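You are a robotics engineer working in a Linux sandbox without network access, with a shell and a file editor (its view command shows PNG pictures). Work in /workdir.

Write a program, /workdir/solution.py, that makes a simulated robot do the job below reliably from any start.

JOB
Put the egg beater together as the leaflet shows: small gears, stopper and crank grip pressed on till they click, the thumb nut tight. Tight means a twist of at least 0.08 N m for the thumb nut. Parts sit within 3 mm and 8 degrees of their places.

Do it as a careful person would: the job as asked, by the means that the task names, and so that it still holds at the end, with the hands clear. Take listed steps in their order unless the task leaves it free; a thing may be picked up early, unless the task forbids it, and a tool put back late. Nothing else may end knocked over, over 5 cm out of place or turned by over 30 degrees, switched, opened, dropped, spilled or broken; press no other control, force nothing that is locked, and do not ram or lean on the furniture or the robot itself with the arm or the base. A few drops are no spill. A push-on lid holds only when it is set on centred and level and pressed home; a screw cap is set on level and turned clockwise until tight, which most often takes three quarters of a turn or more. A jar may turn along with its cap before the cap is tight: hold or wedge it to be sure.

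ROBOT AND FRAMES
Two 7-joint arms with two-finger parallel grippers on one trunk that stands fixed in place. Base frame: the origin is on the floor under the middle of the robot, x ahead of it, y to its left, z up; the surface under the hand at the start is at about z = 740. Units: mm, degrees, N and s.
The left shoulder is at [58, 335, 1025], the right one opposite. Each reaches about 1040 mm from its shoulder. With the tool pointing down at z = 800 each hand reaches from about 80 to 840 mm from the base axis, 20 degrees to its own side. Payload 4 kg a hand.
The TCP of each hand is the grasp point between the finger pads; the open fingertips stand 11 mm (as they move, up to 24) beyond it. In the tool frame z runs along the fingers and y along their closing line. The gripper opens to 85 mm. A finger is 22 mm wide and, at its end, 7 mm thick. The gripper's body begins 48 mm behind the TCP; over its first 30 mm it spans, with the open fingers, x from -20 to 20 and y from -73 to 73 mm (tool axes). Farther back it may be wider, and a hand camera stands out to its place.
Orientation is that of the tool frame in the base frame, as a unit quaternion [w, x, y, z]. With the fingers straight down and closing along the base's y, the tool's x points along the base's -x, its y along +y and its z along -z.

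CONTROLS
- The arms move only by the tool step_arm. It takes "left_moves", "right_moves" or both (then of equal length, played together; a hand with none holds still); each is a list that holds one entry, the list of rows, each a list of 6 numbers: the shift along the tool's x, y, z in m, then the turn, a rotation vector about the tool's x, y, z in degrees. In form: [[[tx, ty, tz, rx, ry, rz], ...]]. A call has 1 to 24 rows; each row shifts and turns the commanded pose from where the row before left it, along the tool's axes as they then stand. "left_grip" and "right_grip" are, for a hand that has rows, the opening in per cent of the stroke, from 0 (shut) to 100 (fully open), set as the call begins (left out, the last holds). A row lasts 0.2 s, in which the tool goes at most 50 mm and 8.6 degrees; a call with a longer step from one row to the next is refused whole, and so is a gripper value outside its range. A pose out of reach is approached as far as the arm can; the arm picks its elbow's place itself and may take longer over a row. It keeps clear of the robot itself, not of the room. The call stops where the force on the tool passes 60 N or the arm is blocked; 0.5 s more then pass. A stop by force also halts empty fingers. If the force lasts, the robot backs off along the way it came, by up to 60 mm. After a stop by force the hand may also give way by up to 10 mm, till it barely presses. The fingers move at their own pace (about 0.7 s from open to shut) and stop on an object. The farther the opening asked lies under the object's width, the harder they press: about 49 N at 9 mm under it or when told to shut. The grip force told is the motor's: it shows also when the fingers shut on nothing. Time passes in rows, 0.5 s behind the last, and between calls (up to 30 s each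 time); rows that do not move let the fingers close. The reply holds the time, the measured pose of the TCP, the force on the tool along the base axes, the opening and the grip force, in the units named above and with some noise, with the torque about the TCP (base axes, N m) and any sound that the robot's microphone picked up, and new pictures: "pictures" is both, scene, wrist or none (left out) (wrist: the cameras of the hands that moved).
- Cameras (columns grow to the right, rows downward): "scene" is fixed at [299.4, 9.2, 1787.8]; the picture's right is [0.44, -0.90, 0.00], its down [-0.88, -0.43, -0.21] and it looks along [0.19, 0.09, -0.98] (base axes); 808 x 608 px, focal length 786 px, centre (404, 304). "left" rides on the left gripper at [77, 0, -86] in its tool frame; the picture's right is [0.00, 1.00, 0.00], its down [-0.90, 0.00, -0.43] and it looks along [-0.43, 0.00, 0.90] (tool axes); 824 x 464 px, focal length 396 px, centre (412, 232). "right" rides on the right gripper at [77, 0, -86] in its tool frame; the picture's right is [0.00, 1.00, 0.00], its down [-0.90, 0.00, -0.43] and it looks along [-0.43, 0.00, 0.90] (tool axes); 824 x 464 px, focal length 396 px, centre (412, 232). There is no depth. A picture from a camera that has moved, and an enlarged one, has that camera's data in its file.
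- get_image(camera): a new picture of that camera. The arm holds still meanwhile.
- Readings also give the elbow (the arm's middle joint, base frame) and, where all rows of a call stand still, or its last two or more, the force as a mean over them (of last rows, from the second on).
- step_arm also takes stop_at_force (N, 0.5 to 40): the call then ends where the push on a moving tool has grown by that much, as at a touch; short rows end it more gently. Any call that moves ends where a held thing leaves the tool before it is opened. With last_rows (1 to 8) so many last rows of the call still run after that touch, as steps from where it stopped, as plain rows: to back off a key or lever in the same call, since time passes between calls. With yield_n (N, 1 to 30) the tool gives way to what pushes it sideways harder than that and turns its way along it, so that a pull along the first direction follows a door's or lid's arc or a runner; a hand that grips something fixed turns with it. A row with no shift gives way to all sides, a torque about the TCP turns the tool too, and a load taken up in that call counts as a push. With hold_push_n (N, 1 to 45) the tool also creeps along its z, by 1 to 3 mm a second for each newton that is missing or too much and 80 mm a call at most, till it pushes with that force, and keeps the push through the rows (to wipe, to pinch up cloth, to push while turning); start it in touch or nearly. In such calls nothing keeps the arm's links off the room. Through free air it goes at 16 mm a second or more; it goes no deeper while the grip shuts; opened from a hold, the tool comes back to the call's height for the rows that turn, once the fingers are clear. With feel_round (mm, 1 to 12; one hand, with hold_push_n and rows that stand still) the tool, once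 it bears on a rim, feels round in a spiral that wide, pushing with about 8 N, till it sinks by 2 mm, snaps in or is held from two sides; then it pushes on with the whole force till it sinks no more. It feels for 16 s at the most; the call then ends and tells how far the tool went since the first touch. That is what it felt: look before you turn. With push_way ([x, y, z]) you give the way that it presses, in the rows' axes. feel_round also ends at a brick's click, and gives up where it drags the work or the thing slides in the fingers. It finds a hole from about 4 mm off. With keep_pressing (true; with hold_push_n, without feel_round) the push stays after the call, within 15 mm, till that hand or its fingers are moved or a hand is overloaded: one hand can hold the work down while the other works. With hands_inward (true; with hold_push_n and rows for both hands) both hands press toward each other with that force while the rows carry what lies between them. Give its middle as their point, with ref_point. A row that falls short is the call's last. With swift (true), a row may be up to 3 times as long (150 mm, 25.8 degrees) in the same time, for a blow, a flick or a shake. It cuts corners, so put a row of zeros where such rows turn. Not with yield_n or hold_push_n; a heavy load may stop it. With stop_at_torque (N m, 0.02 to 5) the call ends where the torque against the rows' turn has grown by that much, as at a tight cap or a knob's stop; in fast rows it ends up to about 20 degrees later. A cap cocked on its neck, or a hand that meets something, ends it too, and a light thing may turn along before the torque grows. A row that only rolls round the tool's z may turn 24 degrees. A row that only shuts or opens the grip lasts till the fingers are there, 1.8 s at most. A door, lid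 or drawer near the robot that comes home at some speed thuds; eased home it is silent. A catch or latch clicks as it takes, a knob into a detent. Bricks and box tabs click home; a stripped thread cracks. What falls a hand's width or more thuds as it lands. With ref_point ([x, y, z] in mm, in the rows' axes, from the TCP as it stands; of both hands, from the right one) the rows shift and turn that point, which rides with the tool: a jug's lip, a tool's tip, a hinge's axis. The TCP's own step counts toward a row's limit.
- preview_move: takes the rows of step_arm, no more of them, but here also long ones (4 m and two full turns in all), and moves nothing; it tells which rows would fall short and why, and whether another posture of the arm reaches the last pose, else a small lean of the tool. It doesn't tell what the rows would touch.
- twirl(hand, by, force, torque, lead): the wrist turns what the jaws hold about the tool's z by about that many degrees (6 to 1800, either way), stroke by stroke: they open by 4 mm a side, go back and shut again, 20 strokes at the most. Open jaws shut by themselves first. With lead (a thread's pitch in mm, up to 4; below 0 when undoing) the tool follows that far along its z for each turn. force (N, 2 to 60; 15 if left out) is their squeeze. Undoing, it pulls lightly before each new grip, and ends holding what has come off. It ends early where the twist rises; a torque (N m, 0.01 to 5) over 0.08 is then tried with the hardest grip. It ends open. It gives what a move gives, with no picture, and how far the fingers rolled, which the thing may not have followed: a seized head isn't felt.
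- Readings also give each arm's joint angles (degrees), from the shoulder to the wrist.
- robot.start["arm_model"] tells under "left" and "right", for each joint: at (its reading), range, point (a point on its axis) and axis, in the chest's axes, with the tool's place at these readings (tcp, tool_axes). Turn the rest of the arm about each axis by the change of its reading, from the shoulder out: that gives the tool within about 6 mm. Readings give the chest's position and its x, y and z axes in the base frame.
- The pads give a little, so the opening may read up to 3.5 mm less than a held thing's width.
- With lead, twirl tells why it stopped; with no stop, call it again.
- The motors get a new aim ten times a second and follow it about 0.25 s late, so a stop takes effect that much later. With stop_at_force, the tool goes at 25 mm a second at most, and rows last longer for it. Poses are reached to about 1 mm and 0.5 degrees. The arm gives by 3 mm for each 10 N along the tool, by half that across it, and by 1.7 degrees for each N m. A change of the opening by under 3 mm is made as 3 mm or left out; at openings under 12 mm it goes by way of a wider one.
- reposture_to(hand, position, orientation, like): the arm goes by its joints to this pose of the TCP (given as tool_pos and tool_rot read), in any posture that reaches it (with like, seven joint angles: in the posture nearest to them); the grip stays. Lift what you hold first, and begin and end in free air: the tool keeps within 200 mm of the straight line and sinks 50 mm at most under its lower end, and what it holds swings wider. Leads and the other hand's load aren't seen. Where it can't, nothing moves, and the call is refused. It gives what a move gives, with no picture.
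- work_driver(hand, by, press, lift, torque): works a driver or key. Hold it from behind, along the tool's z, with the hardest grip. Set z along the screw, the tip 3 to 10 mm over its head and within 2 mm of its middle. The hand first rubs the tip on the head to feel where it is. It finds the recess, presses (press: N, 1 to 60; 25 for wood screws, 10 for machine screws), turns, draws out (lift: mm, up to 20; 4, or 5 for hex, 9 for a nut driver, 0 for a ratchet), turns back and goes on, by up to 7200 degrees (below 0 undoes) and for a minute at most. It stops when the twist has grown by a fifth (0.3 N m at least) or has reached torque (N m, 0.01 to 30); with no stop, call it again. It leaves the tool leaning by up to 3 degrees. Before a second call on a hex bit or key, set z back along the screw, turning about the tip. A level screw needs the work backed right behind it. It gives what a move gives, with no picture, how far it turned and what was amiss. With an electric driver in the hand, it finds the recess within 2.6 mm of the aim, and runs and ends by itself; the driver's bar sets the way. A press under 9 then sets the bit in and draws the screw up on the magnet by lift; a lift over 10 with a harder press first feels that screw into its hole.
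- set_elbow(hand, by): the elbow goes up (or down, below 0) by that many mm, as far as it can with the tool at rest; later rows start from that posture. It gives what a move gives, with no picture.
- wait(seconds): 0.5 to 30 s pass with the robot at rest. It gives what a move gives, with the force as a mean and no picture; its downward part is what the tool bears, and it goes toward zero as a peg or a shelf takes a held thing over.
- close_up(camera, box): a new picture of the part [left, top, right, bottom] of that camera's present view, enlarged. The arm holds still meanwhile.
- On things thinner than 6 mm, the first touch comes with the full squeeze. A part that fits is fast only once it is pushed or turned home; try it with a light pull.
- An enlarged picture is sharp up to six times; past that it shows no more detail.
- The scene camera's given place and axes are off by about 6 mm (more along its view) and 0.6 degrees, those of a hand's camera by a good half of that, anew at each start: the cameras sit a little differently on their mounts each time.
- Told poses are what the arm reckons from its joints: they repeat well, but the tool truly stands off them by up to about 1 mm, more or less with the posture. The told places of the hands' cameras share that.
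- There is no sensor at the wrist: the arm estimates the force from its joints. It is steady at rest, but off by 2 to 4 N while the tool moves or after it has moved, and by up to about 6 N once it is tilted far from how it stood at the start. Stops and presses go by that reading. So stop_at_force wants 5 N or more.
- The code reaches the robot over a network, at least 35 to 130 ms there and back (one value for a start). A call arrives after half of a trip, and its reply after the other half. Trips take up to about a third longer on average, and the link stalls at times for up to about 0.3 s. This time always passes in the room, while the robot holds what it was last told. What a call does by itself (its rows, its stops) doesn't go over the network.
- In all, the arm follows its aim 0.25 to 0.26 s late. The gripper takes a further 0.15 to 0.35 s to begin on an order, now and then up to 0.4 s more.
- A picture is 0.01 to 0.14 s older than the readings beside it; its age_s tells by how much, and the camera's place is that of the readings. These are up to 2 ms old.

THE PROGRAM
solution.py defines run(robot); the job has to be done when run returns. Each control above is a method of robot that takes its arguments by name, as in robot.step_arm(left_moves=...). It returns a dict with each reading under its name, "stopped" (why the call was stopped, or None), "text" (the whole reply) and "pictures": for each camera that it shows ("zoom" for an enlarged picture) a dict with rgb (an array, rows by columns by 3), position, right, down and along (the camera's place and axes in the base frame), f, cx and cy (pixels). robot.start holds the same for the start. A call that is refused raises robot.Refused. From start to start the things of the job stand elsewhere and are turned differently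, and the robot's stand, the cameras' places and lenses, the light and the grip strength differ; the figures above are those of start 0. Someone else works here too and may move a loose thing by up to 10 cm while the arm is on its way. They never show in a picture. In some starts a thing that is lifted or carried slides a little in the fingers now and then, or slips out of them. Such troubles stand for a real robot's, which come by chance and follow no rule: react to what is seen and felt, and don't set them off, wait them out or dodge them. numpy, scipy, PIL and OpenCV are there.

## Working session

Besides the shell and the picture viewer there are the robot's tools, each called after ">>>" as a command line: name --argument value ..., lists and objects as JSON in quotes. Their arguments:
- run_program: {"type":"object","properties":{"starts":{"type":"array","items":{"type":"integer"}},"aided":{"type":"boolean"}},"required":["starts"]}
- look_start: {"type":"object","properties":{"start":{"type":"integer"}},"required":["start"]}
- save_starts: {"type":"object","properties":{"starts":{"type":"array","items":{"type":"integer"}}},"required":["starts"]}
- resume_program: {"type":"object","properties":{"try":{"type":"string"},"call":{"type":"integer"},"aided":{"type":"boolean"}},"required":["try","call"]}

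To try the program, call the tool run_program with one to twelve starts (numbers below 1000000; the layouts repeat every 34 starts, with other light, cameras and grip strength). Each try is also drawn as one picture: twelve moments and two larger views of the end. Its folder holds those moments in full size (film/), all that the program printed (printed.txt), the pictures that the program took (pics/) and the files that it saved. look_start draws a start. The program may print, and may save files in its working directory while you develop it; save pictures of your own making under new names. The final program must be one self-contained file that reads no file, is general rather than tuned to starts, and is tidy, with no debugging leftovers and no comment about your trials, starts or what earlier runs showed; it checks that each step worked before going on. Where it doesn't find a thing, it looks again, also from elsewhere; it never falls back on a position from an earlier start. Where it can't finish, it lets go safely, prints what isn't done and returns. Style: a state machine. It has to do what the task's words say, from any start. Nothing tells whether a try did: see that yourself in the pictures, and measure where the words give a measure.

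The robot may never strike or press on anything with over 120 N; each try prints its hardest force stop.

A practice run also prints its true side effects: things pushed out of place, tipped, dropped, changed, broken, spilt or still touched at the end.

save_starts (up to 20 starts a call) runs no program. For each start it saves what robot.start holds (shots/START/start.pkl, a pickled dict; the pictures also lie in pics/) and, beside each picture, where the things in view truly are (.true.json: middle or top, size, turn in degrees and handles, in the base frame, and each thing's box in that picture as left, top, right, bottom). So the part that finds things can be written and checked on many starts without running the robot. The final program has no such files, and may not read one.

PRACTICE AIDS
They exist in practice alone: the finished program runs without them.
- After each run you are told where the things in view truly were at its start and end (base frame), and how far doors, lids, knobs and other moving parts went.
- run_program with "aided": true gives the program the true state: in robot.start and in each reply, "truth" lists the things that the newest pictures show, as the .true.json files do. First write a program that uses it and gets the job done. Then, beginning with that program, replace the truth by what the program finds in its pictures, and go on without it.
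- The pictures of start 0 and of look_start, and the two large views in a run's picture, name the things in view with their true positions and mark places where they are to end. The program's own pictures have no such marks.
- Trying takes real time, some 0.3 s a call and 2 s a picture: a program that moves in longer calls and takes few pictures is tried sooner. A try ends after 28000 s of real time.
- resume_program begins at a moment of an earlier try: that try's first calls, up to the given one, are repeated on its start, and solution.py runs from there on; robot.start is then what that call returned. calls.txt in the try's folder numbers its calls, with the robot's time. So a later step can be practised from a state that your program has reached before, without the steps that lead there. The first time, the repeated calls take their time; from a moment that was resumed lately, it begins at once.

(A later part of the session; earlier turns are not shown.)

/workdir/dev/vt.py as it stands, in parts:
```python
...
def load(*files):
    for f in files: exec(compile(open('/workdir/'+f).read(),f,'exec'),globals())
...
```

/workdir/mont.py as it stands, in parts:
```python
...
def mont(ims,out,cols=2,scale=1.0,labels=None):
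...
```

View /workdir/v/a.png

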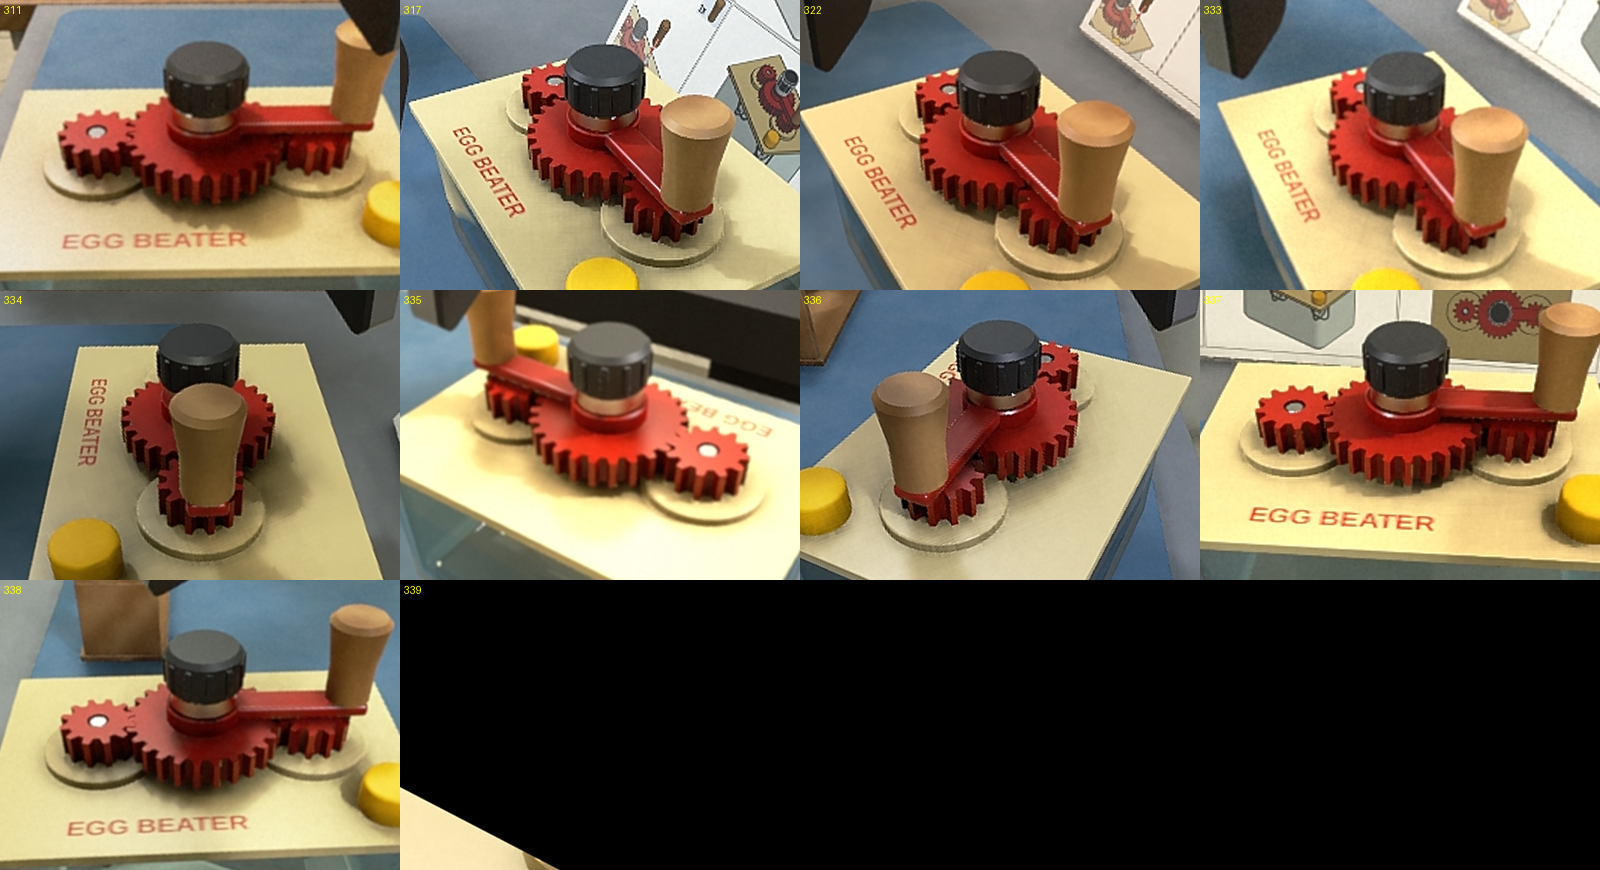

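```bash
cd /workdir; cat mont.py; cat > /tmp/pm.py <<'E'
import json,glob,sys
sys.path.insert(0,'/workdir')
from mont import mont
from PIL import Image
import numpy as np
run,a,b=sys.argv[1],int(sys.argv[2]),int(sys.argv[3])
cols=int(sys.argv[4]) if len(sys.argv)>4 else 3
sc=float(sys.argv[5]) if len(sys.argv)>5 else 0.55
num=lambda f:int(f.split('/')[-1].split('_')[0])
fs=sorted([f for f in glob.glob(f'/workdir/runs/{run}/pics/*.png') if a<=num(f)<=b], key=num)
for f in fs:
    j=json.load(open(f[:-4]+'.json')); print(f.split('/')[-1], j['position'], j['along'])
mont([np.array(Image.open(f).convert('RGB').resize((824,464))) for f in fs[:12]],'/workdir/v/a.png',cols,sc,[f.split('/')[-1] for f in fs[:12]])
E
python3 /tmp/pm.py 054_start390 858 896
```

```text
import sys,pickle,numpy as np
from PIL import Image,ImageDraw
def mont(ims,out,cols=2,scale=1.0,labels=None):
    ims=[Image.fromarray(i) if isinstance(i,np.ndarray) else i for i in ims]
    w=int(max(i.width for i in ims)*scale);h=int(max(i.height for i in ims)*scale)
    W=Image.new('RGB',(w*cols,h*((len(ims)+cols-1)//cols)))
    for k,i in enumerate(ims):
        if scale!=1: i=i.resize((int(i.width*scale),int(i.height*scale)),Image.LANCZOS)
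        i=i.convert('RGB')
        if labels: ImageDraw.Draw(i).text((4,4),str(labels[k]),fill=(255,255,0))
        W.paste(i,((k%cols)*w,(k//cols)*h))
    W.save(out)
if __name__=='__main__':
    S=pickle.load(open(sys.argv[1],'rb'))
    names=sys.argv[3:] or list(S)
    mont([S[n]['rgb'] for n in names],sys.argv[2],labels=names)
858_zoom.png [639.1, -62.2, 926.4] [-0.5003, 0.0007, -0.8659]
861_zoom.png [541.6, 33.6, 927.5] [-0.0006, -0.494, -0.8695]
866_zoom.png [561.7, 53.4, 894.9] [-0.1042, -0.6333, -0.7669]
873_zoom.png [576.4, -108.4, 983.7] [0.4965, -0.511, -0.7017]
874_left.png [576.5, -108.3, 982.6] [0.4958, -0.5106, -0.7025]
887_right.png [651.9, -296.7, 1139.5] [-0.001, 0.5017, -0.865]
890_right.png [650.6, -40.5, 1174.2] [0.0022, -0.2592, -0.9658]
893_zoom.png [654.2, -91.2, 1041.8] [-0.0034, -0.4987, -0.8667]
896_zoom.png [556.9, -188.5, 1042.6] [0.4994, 0.0052, -0.8663]
```

View /workdir/v/a.png

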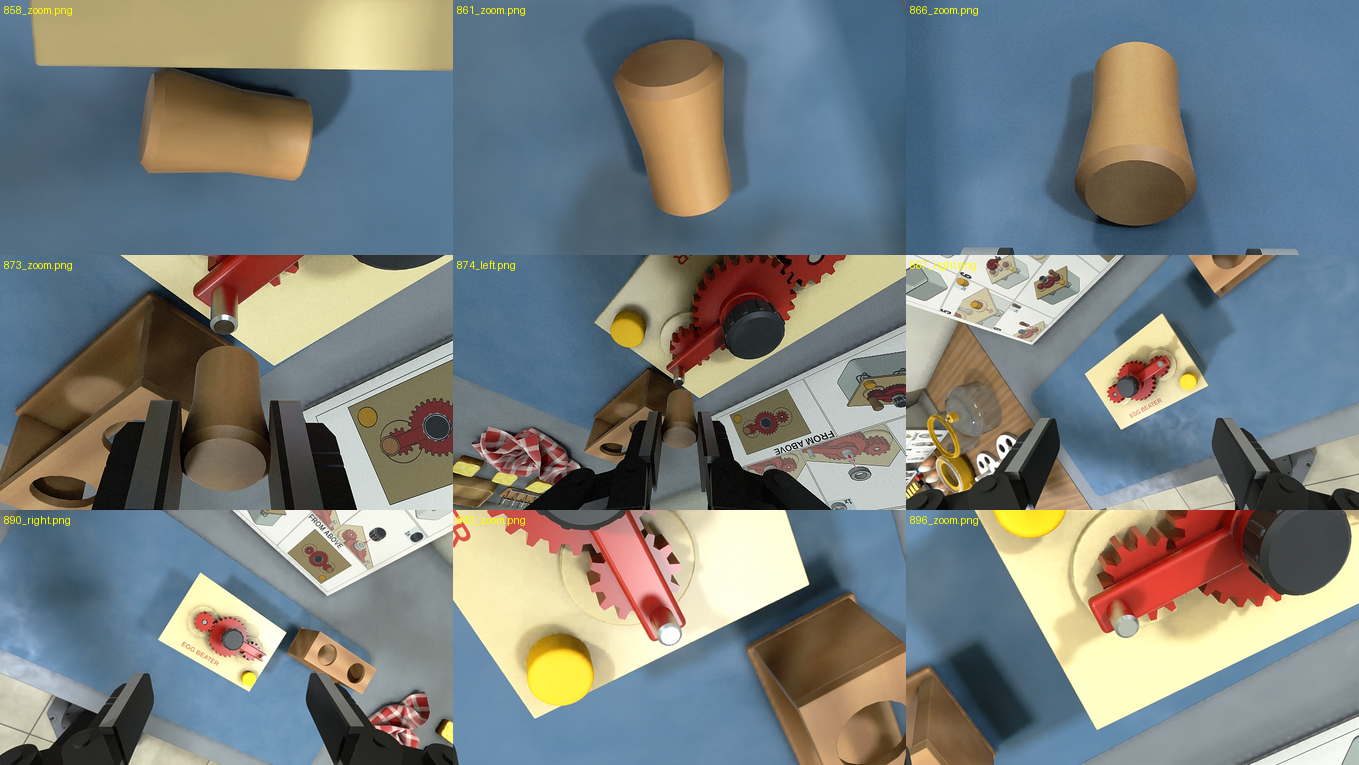

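```bash
cd /workdir; cat src/70_views.py src/72_lookout.py; cat dev/log.py
```

```text
# ---------------------------------------------------------------------------
# Choosing where to look from
# ---------------------------------------------------------------------------

def slanted(slant, azimuth):
    """The unit vector that leans so many degrees from the vertical towards an azimuth."""
    return math.cos(math.radians(slant)) * UP + math.sin(math.radians(slant)) * heading(azimuth)


SIGHT_LINES = [UP] + [slanted(slant, azimuth) for slant in (15, 30, 45) for azimuth in range(0, 360, 30)]


def move_to_view(arm, point, distance, cost, thing=None):
    """Put the camera where it faces a point from that distance, or farther if it must; cost rates a camera's pose."""
    world, choices = arm.world, []
    for back, farther in itertools.product(SIGHT_LINES, (0.0, 50.0, 110.0) if thing else (0.0,)):
        eye = point + (distance + farther) * back
        hidden = 1.0 - (world.shows(thing, eye) if thing else world.in_sight(point[None], eye))
        for roll in range(0, 360, 30):
            camera = Pose(eye, frame(-back, heading(roll)))
            tool = camera @ CAMERA_IN_TOOL.inverse()
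            strain = arm.strain(tool)
            if strain < 0.95:
                effort = strain + angle_between(tool.axis, -UP) / 90 + tool.angle(arm.tool) / 200
                choices.append((cost(camera) + 6.0 * hidden + effort + farther / 35, tool))
    tries = 0
    for _, tool in sorted(choices, key=lambda choice: choice[0]):
        if world.clearance([tool], gripper_skin(round(STROKE)), (), Arm.TRAVEL_MARGIN)[0] >= Arm.TRAVEL_MARGIN:
            try:
                return arm.travel(tool, opening=STROKE if arm.load is None else None)
            except OutOfReach:
                tries += 1
                if tries == 3:
                    break
    raise OutOfReach(f"the {arm.side} camera cannot be brought over that place")


def overhead(camera):
    """Straight down, with the picture's top away from the robot."""
    return angle_between(camera.axis, -UP) / 12 + angle_between(camera.R[:, 0], heading(-90)) / 25


def towards(back, roll):
    """A cost that asks for a view from one direction, with the picture's right along a heading."""
    return lambda camera: angle_between(-camera.axis, back) / 10 + angle_between(camera.R[:, 0], heading(roll)) / 25


def apart_from(views, low):
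    """A cost that asks for a steep view, or else a low one, well apart from some others."""
    def cost(camera):
        nearest = min((angle_between(camera.axis, view.camera.axis) for view in views), default=90.0)
        slant = angle_between(camera.axis, -UP)
        return max(0.0, 42.0 - nearest) / 6 + (abs(slant - 45.0) / 5 if low else abs(slant - 25.0) / 30)
    return cost


# ---------------------------------------------------------------------------
# Keeping the world up to date with the hands' cameras
# ---------------------------------------------------------------------------

class Lookout:
    FIRST_LOOKS = ((570, 150), (570, -120), (420, 0), (680, 0))
    SWEEP = ((-120, 170), (-20, 370), (140, 150))
    SWEEP_OFFSETS = ((0, 0), (90, -90), (-70, 80), (60, 110))
    SWEEP_DISTANCE = 420.0
    CALIBRATION_LOOKS = ((0, 0, -90, 300), (30, 180, -90, 240), (30, 90, -30, 220), (0, 0, 0, 260),
                         (30, 180, 60, 220), (30, 270, -150, 260), (15, 0, -120, 200))

    def __init__(self, world, arms):
        self.world, self.arms = world, arms
        self.views = []
        self.sweeps = 0

    def arms_for(self, point):
        """The arms: an empty one first, else the one on the point's side."""
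        return sorted(self.arms, key=lambda arm: (arm.load is not None, np.linalg.norm(arm.shoulder - point)))

    def look_down(self, arm, point):
        move_to_view(arm, point, self.SWEEP_DISTANCE, overhead)
        self.views.append(arm.look())

    def find_mat(self):
        for x, y in self.FIRST_LOOKS:
            self.look_down(self.arms[0], np.array([x, y, MAT]))
            if len(self.views) > 1:
                poses = [Pose((520, -30, TABLE)).spun(a) for a in range(-10, 11, 2)]
                mat, merit = find_large(MAT_KIND, poses, level_shifts(180, 240, 8), self.views)
                if merit > LIKELY:
                    self.world.things.append(mat)
                    return
        raise Trouble("the mat is not to be seen")

    def sweep(self):
        """Look down on all of the work area, each time from other places."""
        mat = self.world.the(MAT_KIND)
        ahead, aside = self.SWEEP_OFFSETS[self.sweeps % len(self.SWEEP_OFFSETS)]
        self.sweeps += 1
        for arm in self.arms:
            for x, y in self.SWEEP:
                with contextlib.suppress(OutOfReach):
                    self.look_down(arm, mat.pose.apply((x + ahead, (y + aside) * arm.outward, MAT_THICKNESS)))
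            own = [view for view in self.views if view.lens is arm.lens]
            if own:
                learn_cast(own, mat)

    def find_anew(self, kind, poses, shifts, least=PLAIN):
        """Search the pictures for a large thing; what was known of it stands if it doesn't show."""
        known = self.world.the(kind)
        if known is not None and kind is not MAT_KIND:
            pose, merit = fit(kind.shape, known.pose, self.views, 10.0, LEVEL, tolerance=2.5)
            if merit > 0.8:
                known.pose = pose
                return
        found, merit = find_large(kind, poses, shifts, self.views)
        if merit > least and known is not None:
            known.pose = found.pose
        elif merit > least:
            self.world.things.append(found)

    def find_furnishings(self):
        """Find the large things that are not built in, and the mat anew now that its ends have been seen."""
        mat = self.world.the(MAT_KIND)
        self.find_anew(MAT_KIND, [mat.pose], level_shifts(16, 160, 4), LIKELY)
        self.find_anew(LEAFLET, [(mat.pose @ Pose((240, 0, 0))).spun(a) for a in range(-14, 15, 2)],
                       level_shifts(56, 220, 7), LIKELY)
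        for kind, height in ((STAND, MAT_THICKNESS), (DECK, MAT_THICKNESS + 11.0), (TUB, MAT_THICKNESS)):
            if not any(thing.built_in for thing in self.world.all(kind)):
                self.find_anew(kind, [mat.pose.raised(height).spun(a) for a in range(0, 180, 6)],
                               level_shifts(240, 400, 8))

    def survey(self):
        """Take the first look at the table."""
        self.world.things, self.views = [], []
        self.find_mat()
        for _ in self.SWEEP_OFFSETS:
            self.sweep()
            self.find_furnishings()
            if all(self.world.the(kind) for kind in (LEAFLET, STAND, DECK, TUB)):
                return
        if not (self.world.the(TUB) and (self.world.the(DECK) or self.world.the(STAND))):
            raise Trouble("the tub or the deck is not to be seen")

    def look_afresh(self, lost):
        """Sweep the table again; forget a lost part, and the other loose ones that are no longer where they were."""
        self.views = []
        self.sweep()
        self.world.things = [thing for thing in self.world.things if thing.built_in or not thing.kind.holds
                             or (thing is not lost and self.still_shows(thing))]

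    def still_shows(self, thing):
        views = best_views(self.views, thing.middle, self.world, (thing,))[:3]
        screens = self.world.screens(thing.middle, (thing,))
        return bool(views) and fit(thing.shape, thing.pose, views, 3.0, LEVEL, screens)[1] > PLAIN

    def calibrate(self, arm):
        """Learn how the arm's camera sits, from the deck or the stand."""
        targets = self.world.all(DECK) + self.world.all(STAND)
        for target in sorted(targets, key=lambda thing: np.linalg.norm(thing.pose.p - arm.shoulder)):
            views = []
            for slant, azimuth, roll, distance in self.CALIBRATION_LOOKS:
                with contextlib.suppress(OutOfReach):
                    move_to_view(arm, target.middle, distance, towards(slanted(slant, azimuth), roll), target)
                    views.append(arm.look())
            if len(views) > 4:
                pose, merit = calibrate(target.shape, target.pose, views)
                if merit > 0.7:
                    target.pose = pose
                    return
                arm.lens.mount = Pose()
        raise Trouble(f"the {arm.side} camera could not be calibrated")

    def missing(self, wanted):
        """The kinds of wanted part that are not all known, the plainest first, and how many of each."""
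        kinds = sorted(dict.fromkeys(wanted), key=lambda kind: (kind.colours == "grey", -kind.shape.radius))
        counts = [(kind, wanted.count(kind) - len(self.world.loose(kind))) for kind in kinds]
        return [(kind, count) for kind, count in counts if count > 0]

    def take_stock(self, wanted):
        """Find the wanted parts; look closely at doubtful ones, and again from elsewhere for missing ones."""
        phantoms = []
        self.find_furnishings()
        for sweep in range(len(self.SWEEP_OFFSETS) - 1):
            if sweep:
                self.sweep()
            doubtful = []
            for kind, count in self.missing(wanted):
                found = find_parts(kind, count, self.views, self.world, [p for p in phantoms if p.kind is kind])
                self.world.things += [thing for thing, _ in found]
                doubtful += [thing for thing, merit in found if merit < 0.8]
            for thing in doubtful:
                if not self.inspect(thing, 15.0):
                    self.world.things.remove(thing)
                    phantoms.append(thing)
            if not self.missing(wanted):
                return

    def views_round(self, thing, spread=None, distance=175.0, low=False):
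        """Pictures of a thing from two sides; with a spread, enlarged to that much round it."""
        views, point, size = [], thing.middle, thing.shape.radius
        for arm in self.arms_for(point):
            with contextlib.suppress(OutOfReach):
                while len(views) < 2:
                    move_to_view(arm, point, distance + size, apart_from(views, low), thing)
                    views.append(arm.look() if spread is None else arm.look(point, size + spread))
        if not views:
            raise OutOfReach(f"no camera can be brought to the {thing.kind.name}")
        return views

    def inspect(self, thing, spread):
        """Find out just how a loose part lies; tell whether it is there."""
        views = self.views_round(thing, spread)
        if thing.kind is DECK:
            pose, merit = fit_closely(thing.shape, thing.pose, views, 6.0, UPRIGHT, tries=3)
            if merit > 0.75:
                thing.pose = pose
                return True
        found, merit = recognise(thing.kind, thing.middle, spread, views, self.world, (thing,))
        if merit > PLAIN:
            thing.pose = found.pose
        return merit > PLAIN


# ---- dev: logging
import pickle, time, builtins, io, sys, os, traceback
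LOG=open('log.txt','w') if 'OFFLINE' not in globals() else sys.stdout; T0=time.time(); CALLS=[0]; TRUTH={}; NV=[0]; STOP_AFTER=None
np.set_printoptions(precision=2,suppress=True,linewidth=220)
def log(*a): builtins.print(*a,file=LOG,flush=True)
def pack(v): return dict(jpg=cv2.imencode('.png',v.rgb)[1],told=(v.told.p,v.told.R),f=v.f,centre=v.centre,tool=(v.tool.p,v.tool.R),gap=v.gap,side=getattr(v,'side',None),mount=(v.lens.mount.p,v.lens.mount.R),cast=v.lens.cast)
def ps(p): return f"{p.p} t{p.tilt:.1f}@{bearing(p.axis):.0f} y{p.yaw:.1f}"
KINDS={k.name:k for k in (MAT_KIND,LEAFLET,STAND,TUB,DECK,WHISK,GEAR,GEARED_WHISK,STOPPER,WHEEL,COLLAR,NUT,GRIP,PLATE)}
SHAPES={id(k.shape):k for k in KINDS.values()}
class Spy:
    def __init__(s,r): s._r=r; s.start=r.start; s.Refused=r.Refused
    def __getattr__(s,n):
        f=getattr(s._r,n)
        def call(**k):
            CALLS[0]+=1
            try: r=f(**k)
            except s.Refused as e: log(f'   #{CALLS[0]} {n} REFUSED {e}'); raise
            if 'truth' in r and r.get('pictures'): TRUTH['now']=r['truth']
            opts={a:b for a,b in k.items() if not a.endswith('_moves') and a not in('position','orientation','like','push_way','hand','ref_point')}
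            if n not in('preview_move','get_image','close_up'):
                side=k.get('hand') or ('left' if 'left_moves' in k else 'right')
                extra=[l for l in r['text'].split('\n') if l.strip() and not l.startswith(('left_','right_','time','chest','truth')) and 'joints allow' not in l]
                if (opts and list(opts.values())!=[100.0] and n!='reposture_to') or r['stopped'] or extra:
                    log(f"   #{CALLS[0]} {n} {side[0]} { {a[:9]:(round(b,1) if isinstance(b,float) else b) for a,b in opts.items()} } -> {np.array(r[side+'_tool_pos'])} F{np.array(r[side+'_contact_force'])} M{np.array(r[side+'_moment'])} gap {r[side+'_finger_gap']} g{r[side+'_grasp_force']}",'STOP '+r['stopped'].split(': ')[-1][:70] if r['stopped'] and 'as was asked' not in r['stopped'] else 'TOUCH' if r['stopped'] else '',' / '.join(l for l in extra if not l.startswith('stopped in row'))[:200])
            elif n=='preview_move' and 'fall short' in r['text']: log(f'   #{CALLS[0]} preview short')
            return r
        return call
class Saver(pickle.Pickler):
    def persistent_id(s,o):
        if isinstance(o,Kind): return ('kind',o.name)
        if isinstance(o,Spy): return ('robot',)
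        if isinstance(o,BaseException): return ('class','Trouble')
        if isinstance(o,Grasp): return ('grasp',)+next((k.name,i) for k in KINDS.values() if k.holds and o.hold in k.holds for i,g in enumerate(grasps(k)) if g is o)
        if isinstance(o,View): return ('view',o.n,o.lens)
        if isinstance(o,type) and globals().get(o.__name__) is o and o.__name__ not in('Rotation',): return ('class',o.__name__)
class Loader(pickle.Unpickler):
    def persistent_load(s,i):
        if i[0]=='kind': return KINDS[i[1]]
        if i[0]=='robot': return s.robot
        if i[0]=='grasp': return grasps(KINDS[i[1]])[i[2]]
        if i[0]=='class': return globals()[i[1]]
        if i[0]=='view': return load_view(s.folder,i[1],i[2])
def load_view(folder,n,lens=None):
    path=f'{folder}/v{n:03d}.pkl'
    while not os.path.exists(path): folder=open(folder+'/parent.txt').read(); path=f'{folder}/v{n:03d}.pkl'
    d=pickle.load(open(path,'rb')); R=d['told'][1]
    if lens is None: lens=Lens(); lens.mount=Pose(*d['mount']); lens.cast=d['cast']
    v=View(dict(rgb=cv2.imdecode(d['jpg'],1),right=R[:,0],down=R[:,1],along=R[:,2],position=d['told'][0],f=d['f'],cx=d['centre'][0]+.5,cy=d['centre'][1]+.5),lens,Pose(*d['tool']),d['gap']); v.n=n; v.side=d['side']; v.truth=d.get('truth'); return v
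class FakeStart: start=pickle.load(open('/workdir/shots/0/start.pkl','rb'))
def load_state(folder,call,robot):
    l=Loader(open(f'{folder}/s{call:04d}.pkl','rb')); l.robot=robot; l.folder=folder
    name,nv,job=l.load()
    job.__dict__.setdefault('crank_settings',0); job.__dict__.setdefault('looked_over',False); job.__dict__.setdefault('deck_just_found',False); job.work.__dict__.pop('deck_seat',None)
    for s in job.work.steps:
        if s.__dict__.pop('fastened',False): setattr(s,'tight' if s.fastening=='screw' else 'engaged',True)
    for a in job.arms: a.force=np.zeros(3); a.outstretched=Arm(FakeStart,a.side,job.world).outstretched
    return name,nv,job
_look=Arm.look
def look(self,*a,**k):
    v=_look(self,*a,**k); NV[0]+=1; v.n=NV[0]; v.side=self.side
    pickle.dump(dict(pack(v),truth=TRUTH.get('now')),open(f'v{v.n:03d}.pkl','wb')); return v
Arm.look=look
QUIET=[1 if 'OFFLINE' in globals() else 0]
def spy_on(name,text):
    f=globals()[name]
    def g(*a,**k):
        QUIET[0]+=1
        try: r=f(*a,**k)
        finally: QUIET[0]-=1
        if not QUIET[0]: log('   '+name,text(r,*a,**k))
        return r
    globals()[name]=g
def gdesc(g): t=g.holding[0]; return f"{'S' if t.angle(g.taking[0])>1 else ''}w{g.hold.width}{'b' if g.hold.from_below else ''}L{angle_between(t.axis,UP if g.hold.from_below else -UP)*(-1 if t.R[2,0]<0 else 1):.0f}"
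def vs(views): return 'v'+','.join(str(v.n) for v in views[:4])
for _n in('fit','fit_closely'): spy_on(_n,lambda r,shape,pose,views,reach,freedom=FREE,*a,**k: f"{SHAPES[id(shape)].name} {vs(views)} f{freedom.shape[1]} {ps(r[0])} d{r[0].p-pose.p} a{r[0].angle(pose):.1f} ok {r[1]:.2f}")
spy_on('fit_held',lambda r,shape,pose,view: f"{SHAPES[id(shape)].name} {vs([view])} {ps(r[0])} d{r[0].p-pose.p} a{angle_between(r[0].axis,pose.axis):.1f} ok {r[1]:.2f}")
spy_on('recognise',lambda r,kind,near,spread,views,*a,**k: f"{kind.name} {vs(views)} {r[1]:.2f} {r[0] and ps(r[0].pose)}")
spy_on('find_large',lambda r,kind,*a,**k: f"{kind.name} {r[1]:.2f} {ps(r[0].pose)}")
spy_on('find_parts',lambda r,kind,*a,**k: f"{kind.name} {[(ps(t.pose),round(m,2)) for t,m in r]}")
spy_on('calibrate',lambda r,shape,pose,views: f"{ps(r[0])} {r[1]:.2f} mount {views[0].lens.mount.p} {np.degrees(Rotation.from_matrix(views[0].lens.mount.R).as_rotvec())}")
def _state(name):
    f=getattr(Assembly,name)
    def g(self,*a):
        extra=''
        if name=='pick': p=self.plan; extra=f"{p.arm.side} cost {p.cost:.1f} {gdesc(p.grasp)} relay {self.relaying} way {p.way_out} tool-tilt {angle_between((self.part.pose@p.taking).axis,-UP):.0f}"
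        if name=='recover': extra='TROUBLE '+str(self.trouble)[:200]+' at '+' '.join(f'{f.name}:{f.lineno}' for f in traceback.extract_tb(self.trouble.__traceback__)[1:] if f.name!='g')
        if name=='judge': extra=f'offset {np.array(self.work.offset(self.step))} tilt {self.part.pose.tilt:.1f} engaged {self.step.engaged} tight {self.step.tight}'
        log(f"== {name} @{CALLS[0]} t{time.time()-T0:.0f}",self.step.name if self.step else '',extra,*a)
        if not os.path.exists(f's{CALLS[0]:04d}.pkl'): Saver(open(f's{CALLS[0]:04d}.pkl','wb')).dump((name,NV[0],self))
        if STOP_AFTER and name=='next_step' and any(s.done and STOP_AFTER in s.name for s in self.work.steps): return None
        return f(self,*a)
    g.raw=f; g.__name__=name; setattr(Assembly,name,g)
for _n in 'survey calibrate look_afresh take_stock next_step search_seat search_table reseat_deck locate choose_grasp sight_tub pick lay_down carry align set_down press tighten check judge review finish recover look_it_over set_crank sight_crank leave_in_place'.split():
    if hasattr(Assembly,_n): _state(_n)
def quiet_method(cls,name,text):
    f=getattr(cls,name)
    def g(self,*a,**k):
        QUIET[0]+=1
        try: r=f(self,*a,**k)
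        finally: QUIET[0]-=1
        t=text(self,r,*a)
        if t and not QUIET[0]: log('   '+name,t)
        return r
    setattr(cls,name,g)
quiet_method(Work,'track_crank',lambda s,r,*a: s.step_for(WHEEL).done and f'{s.crank_turn():.1f}')
quiet_method(Work,'rides_on_rim',lambda s,r,*a: r and ps(s.base.pose))
quiet_method(Lookout,'still_shows',lambda s,r,t: f'{t.kind.name} {r}')
_height=Assembly.height
def height(self):
    h=_height(self); log(f'   height {h:.2f}'); return h
Assembly.height=height
def run(robot):
    try: Assembly(Spy(robot)).run()
    except Exception: log(traceback.format_exc()); builtins.print(traceback.format_exc()[-300:])
    log('real',time.time()-T0)
```

```bash
cd /workdir; cat runs/054_start400/printed.txt | head -5; python3 /tmp/pm.py 054_start400 880 1240 4 0.48
```

```text
Setback at 'deck on the tub': the deck does not go into its place.
Setback at 'collar on the post': the collar is not where it was.
Setback at 'crank grip pressed on': the crank grip cannot be taken as it lies.
Setback at 'crank grip pressed on': the crank grip cannot be taken as it lies.
Setback at 'crank grip pressed on': the crank grip cannot be taken as it lies.
885_right.png [604.8, -136.1, 1049.9] [-0.0026, -0.0025, -1.0]
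888_right.png [671.6, -253.3, 996.7] [-0.3509, 0.6107, -0.7098]
891_zoom.png [557.2, -131.3, 924.7] [-0.429, 0.248, -0.8687]
894_zoom.png [523.6, 0.3, 924.2] [-0.2517, -0.43, -0.867]
897_zoom.png [397.7, -84.9, 906.6] [0.4309, 0.0139, -0.9023]
904_zoom.png [600.9, -59.6, 995.4] [0.025, -0.4362, -0.8995]
905_right.png [600.9, -59.6, 995.6] [0.0252, -0.4362, -0.8995]
917_right.png [557.0, -56.4, 1046.3] [0.2479, -0.4316, -0.8673]
920_right.png [522.0, -187.2, 1045.5] [0.4348, 0.2479, -0.8658]
923_right.png [528.8, -139.6, 1016.8] [0.4351, 0.0014, -0.9004]
957_right.png [529.3, -139.0, 984.1] [0.4274, -0.0003, -0.904]
991_right.png [530.8, -138.5, 981.4] [0.4308, 0.0008, -0.9024]
1025_right.png [532.7, -139.4, 980.1] [0.4298, 0.0031, -0.9029]
1058_right.png [535.3, -139.2, 978.9] [0.4254, -0.002, -0.9051]
1102_right.png [537.1, -140.4, 976.9] [0.4327, 0.0031, -0.9016]
1153_right.png [575.0, -116.3, 1058.9] [0.2208, -0.1275, -0.9669]
1156_right.png [699.7, -188.4, 1039.0] [-0.4338, 0.2496, -0.8657]
1159_zoom.png [731.8, -279.4, 970.6] [-0.2447, 0.4352, -0.8664]
1162_zoom.png [732.1, -67.9, 971.3] [-0.2474, -0.4325, -0.867]
1167_right.png [622.7, -53.8, 1172.4] [-0.003, -0.2602, -0.9656]
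1170_right.png [706.9, -288.1, 1139.3] [-0.2481, 0.4325, -0.8668]
1175_left.png [485.0, 139.9, 1168.8] [0.0037, 0.0009, -1.0]
1178_left.png [571.3, 343.3, 1169.4] [0.0034, 0.0024, -1.0]
1181_left.png [746.1, 136.3, 1168.2] [0.0033, 0.0022, -1.0]
1186_right.png [519.9, -420.2, 1166.8] [-0.0017, -0.0008, -1.0]
1189_right.png [633.2, -613.1, 1167.8] [0.005, 0.0001, -1.0]
1192_right.png [778.5, -385.0, 1169.6] [0.0077, 0.0048, -1.0]
1196_zoom.png [778.6, -229.2, 972.5] [-0.431, 0.2484, -0.8675]
1199_zoom.png [733.4, -62.3, 973.8] [-0.2466, -0.4327, -0.8672]
1204_right.png [621.9, -53.6, 1173.2] [0.0, -0.2585, -0.966]
1207_right.png [706.7, -288.7, 1140.6] [-0.2437, 0.4321, -0.8683]
1212_left.png [428.4, 24.9, 1167.9] [0.0049, 0.0032, -1.0]
1215_left.png [520.2, 230.1, 1168.4] [0.0026, 0.001, -1.0]
1218_left.png [693.9, 22.0, 1169.6] [-0.0028, 0.0013, -1.0]
1223_right.png [452.2, -314.8, 1167.0] [0.0032, 0.0032, -1.0]
1226_right.png [563.6, -507.2, 1167.9] [0.001, -0.0044, -1.0]
1229_right.png [710.6, -279.7, 1167.6] [0.0025, -0.0001, -1.0]
1232_zoom.png [737.3, -176.8, 993.1] [-0.2599, 0.0022, -0.9656]
1235_zoom.png [674.0, -347.5, 931.1] [0.0045, 0.7049, -0.7093]
1240_right.png [623.8, -229.6, 1173.5] [0.0022, 0.2606, -0.9655]
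```

View /workdir/v/a.png

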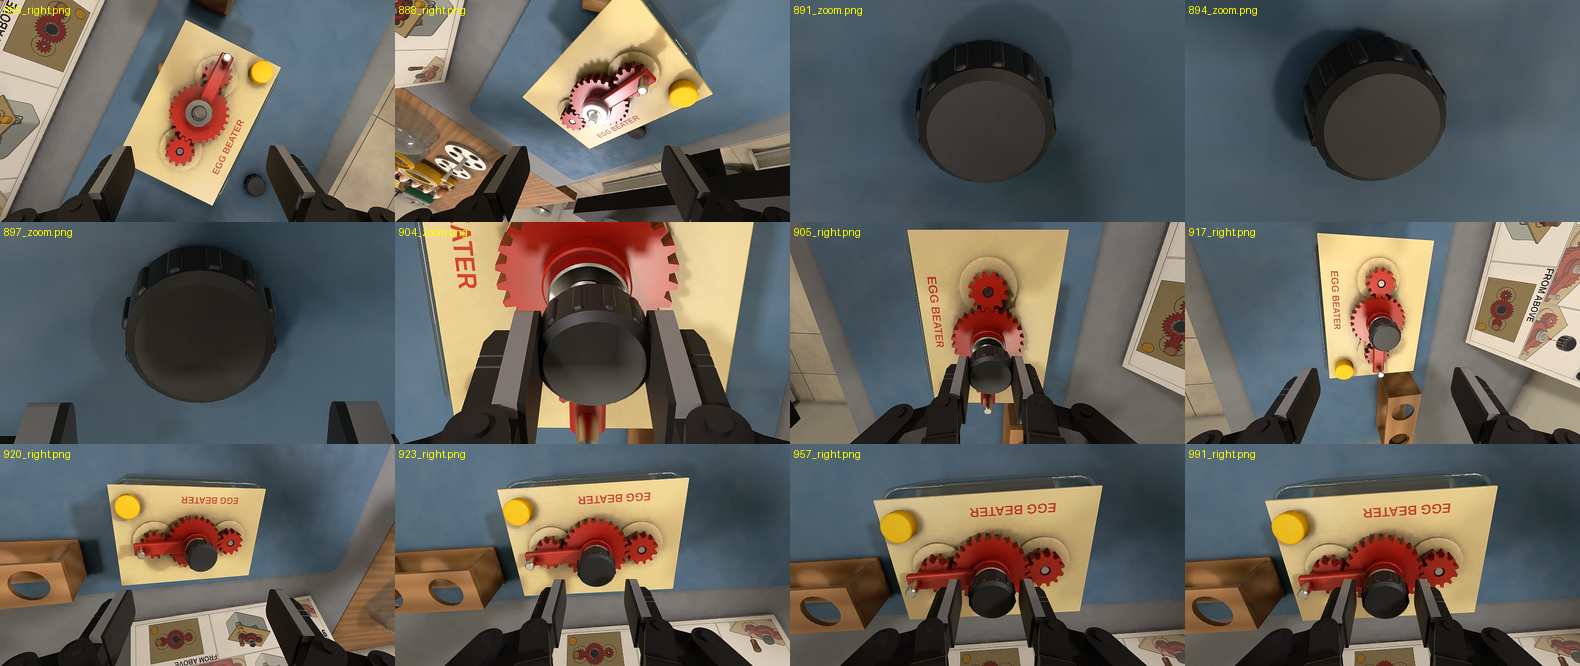

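```bash
cd /workdir; python3 /tmp/pm.py 054_start400 150 300 4 0.48 | head -40
```

```text
153_zoom.png [715.4, 138.1, 1044.6] [-0.2625, 0.006, -0.9649]
157_zoom.png [520.9, 69.6, 1021.2] [0.4321, 0.2477, -0.8672]
160_left.png [634.3, -173.9, 1016.4] [-0.1948, 0.1771, -0.9647]
163_zoom.png [664.5, 186.4, 937.5] [-0.1119, -0.2424, -0.9637]
171_zoom.png [635.2, -173.1, 982.5] [-0.1953, 0.1721, -0.9655]
231_zoom.png [637.9, 145.7, 918.8] [-0.2062, -0.1813, -0.9616]
240_left.png [526.0, -59.2, 1168.4] [0.0042, -0.0017, -1.0]
243_left.png [615.1, 148.2, 1168.6] [-0.0004, 0.0034, -1.0]
246_left.png [679.1, -64.2, 1154.5] [0.2601, 0.0, -0.9656]
252_right.png [535.3, -218.6, 1166.7] [0.0036, -0.0004, -1.0]
255_right.png [647.0, -412.1, 1167.7] [0.0004, 0.0014, -1.0]
258_right.png [793.2, -183.8, 1166.7] [-0.0002, -0.0026, -1.0]
262_zoom.png [668.6, -78.7, 922.2] [0.0054, -0.4967, -0.8679]
265_zoom.png [670.5, -271.9, 922.4] [-0.0045, 0.4945, -0.8691]
270_zoom.png [716.8, 175.6, 1020.6] [-0.4319, -0.2525, -0.8658]
274_zoom.png [593.6, -36.4, 1020.7] [0.0036, 0.5008, -0.8656]
279_right.png [637.0, -177.6, 1014.6] [-0.2047, 0.1756, -0.9629]
282_zoom.png [630.1, 141.4, 936.0] [-0.182, -0.1885, -0.9651]
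290_zoom.png [639.7, -175.9, 981.3] [-0.1974, 0.1753, -0.9646]
```

View /workdir/v/a.png

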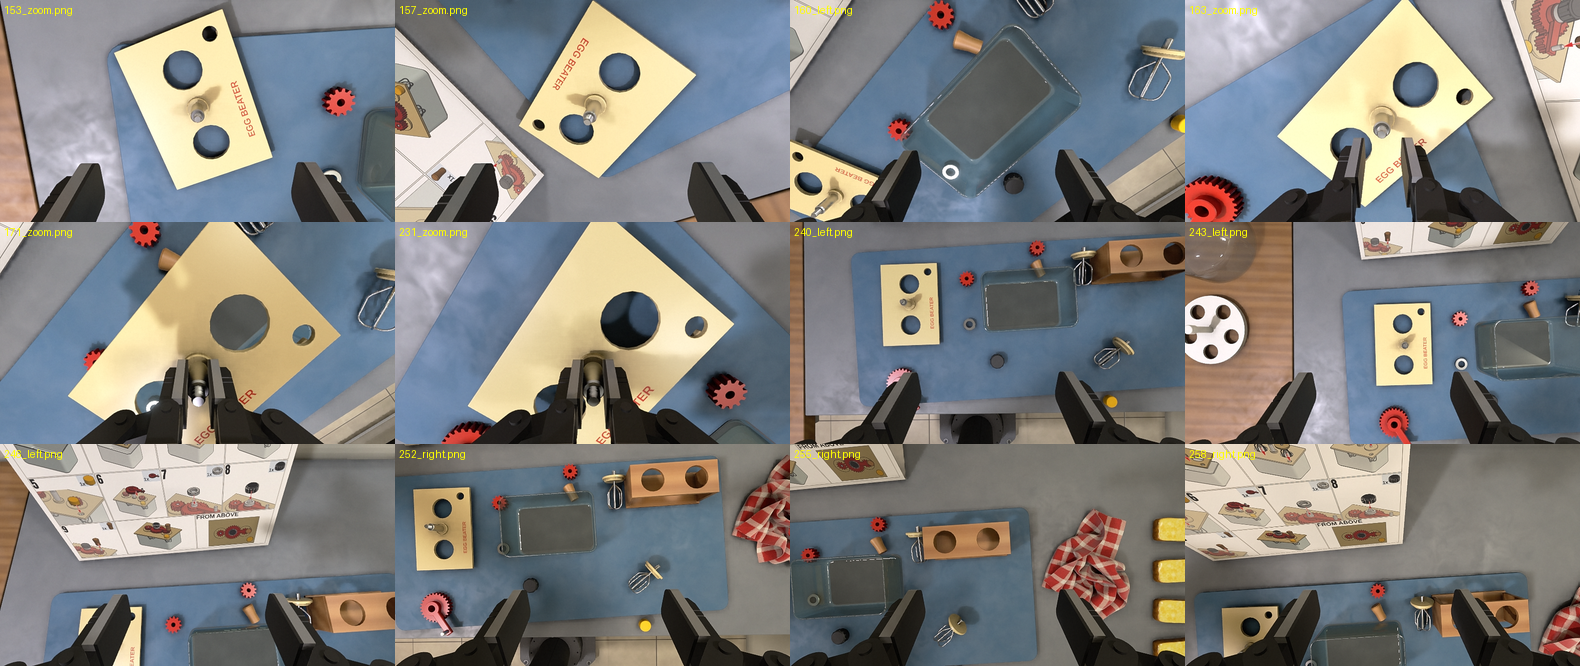

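```bash
cd /workdir; python3 /tmp/pm.py 054_start400 279 400 4 0.48 | head -14
```

```text
279_right.png [637.0, -177.6, 1014.6] [-0.2047, 0.1756, -0.9629]
282_zoom.png [630.1, 141.4, 936.0] [-0.182, -0.1885, -0.9651]
290_zoom.png [639.7, -175.9, 981.3] [-0.1974, 0.1753, -0.9646]
302_right.png [664.6, -258.8, 1091.6] [-0.2462, 0.4333, -0.8669]
305_right.png [594.2, 3.2, 1093.2] [0.0027, -0.5011, -0.8654]
309_right.png [392.2, -136.8, 987.8] [0.705, 0.0024, -0.7092]
312_right.png [493.7, 36.9, 988.3] [0.353, -0.6135, -0.7064]
315_zoom.png [619.1, -171.3, 955.9] [0.2514, -0.4286, -0.8678]
318_zoom.png [579.2, -318.9, 956.3] [0.4327, 0.2492, -0.8664]
321_zoom.png [656.4, -190.5, 937.9] [0.1989, -0.4082, -0.891]
330_zoom.png [486.2, 107.9, 892.6] [0.6472, 0.1393, -0.7495]
341_zoom.png [684.8, 159.0, 954.7] [-0.433, -0.2476, -0.8666]
344_zoom.png [646.4, 11.3, 954.7] [-0.2479, 0.4344, -0.8659]
347_zoom.png [598.0, 202.6, 927.6] [-0.0128, -0.4034, -0.9149]
```

View /workdir/v/a.png

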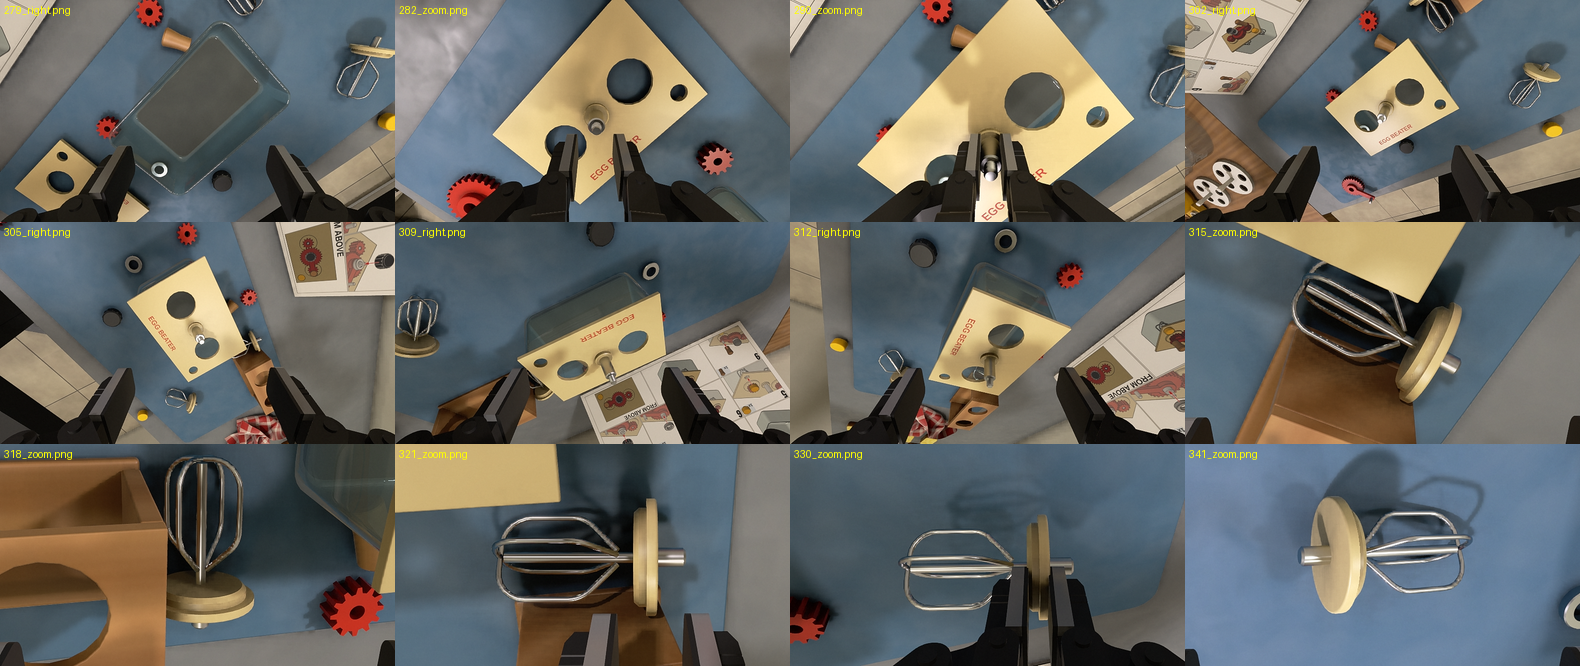

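```bash
cd /workdir; cat > /tmp/pw.py <<'E'
import json,glob,sys
sys.path.insert(0,'/workdir')
from mont import mont
from PIL import Image
import numpy as np
run,a,b,x,y=sys.argv[1],int(sys.argv[2]),int(sys.argv[3]),float(sys.argv[4]),float(sys.argv[5])
z=float(sys.argv[6]) if len(sys.argv)>6 else 833
R=float(sys.argv[7]) if len(sys.argv)>7 else 130
num=lambda f:int(f.split('/')[-1].split('_')[0])
fs=sorted([f for f in glob.glob(f'/workdir/runs/{run}/pics/*.png') if a<=num(f)<=b and 'zoom' not in f and 'scene' not in f], key=num)
import cv2
out=[];lab=[]
for f in fs:
    j=json.load(open(f[:-4]+'.json')); im=np.array(Image.open(f).convert('RGB'))
    g=np.linspace(R,-R,260); X,Y=np.meshgrid(g,g,indexing='ij')
    P=np.stack([x+X,y+Y,0*X+z],-1)-j['position']
    d=P@j['along']
    u=j['cx']+j['f']*(P@j['right'])/d; v=j['cy']+j['f']*(P@j['down'])/d
    if not(0<u[130,130]<824 and 0<v[130,130]<464): continue
    w=cv2.remap(im,u.astype('f4'),v.astype('f4'),cv2.INTER_LINEAR)
    w[130,::6]=255; w[::6,130]=255
    out.append(w); lab.append(f.split('/')[-1][:-4])
mont(out[:30],'/workdir/v/a.png',6,1.0,lab[:30]); print(lab)
E
python3 /tmp/pw.py 054_start400 279 925 595 -138
```

```text
['279_right', '302_right', '305_right', '309_right', '312_right', '359_left', '374_right', '377_right', '396_right', '409_right', '412_right', '432_right', '447_right', '450_right', '463_right', '469_right', '493_left', '507_right', '510_right', '528_right', '531_right', '549_right', '561_right', '564_right', '567_right', '570_right', '582_right', '585_right', '588_right', '591_right', '594_right', '597_right', '600_right', '605_right', '617_right', '620_right', '623_right', '626_right', '629_right', '632_right', '635_right', '640_right', '652_right', '655_right', '658_right', '661_right', '664_right',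 '667_right', '681_right', '684_right', '690_right', '693_right', '696_right', '699_right', '702_right', '705_right', '716_right', '719_right', '746_right', '759_right', '763_right', '787_right', '804_right', '807_right', '826_right', '829_right', '841_left', '852_right', '871_right', '885_right', '888_right', '905_right', '917_right', '920_right', '923_right']
```

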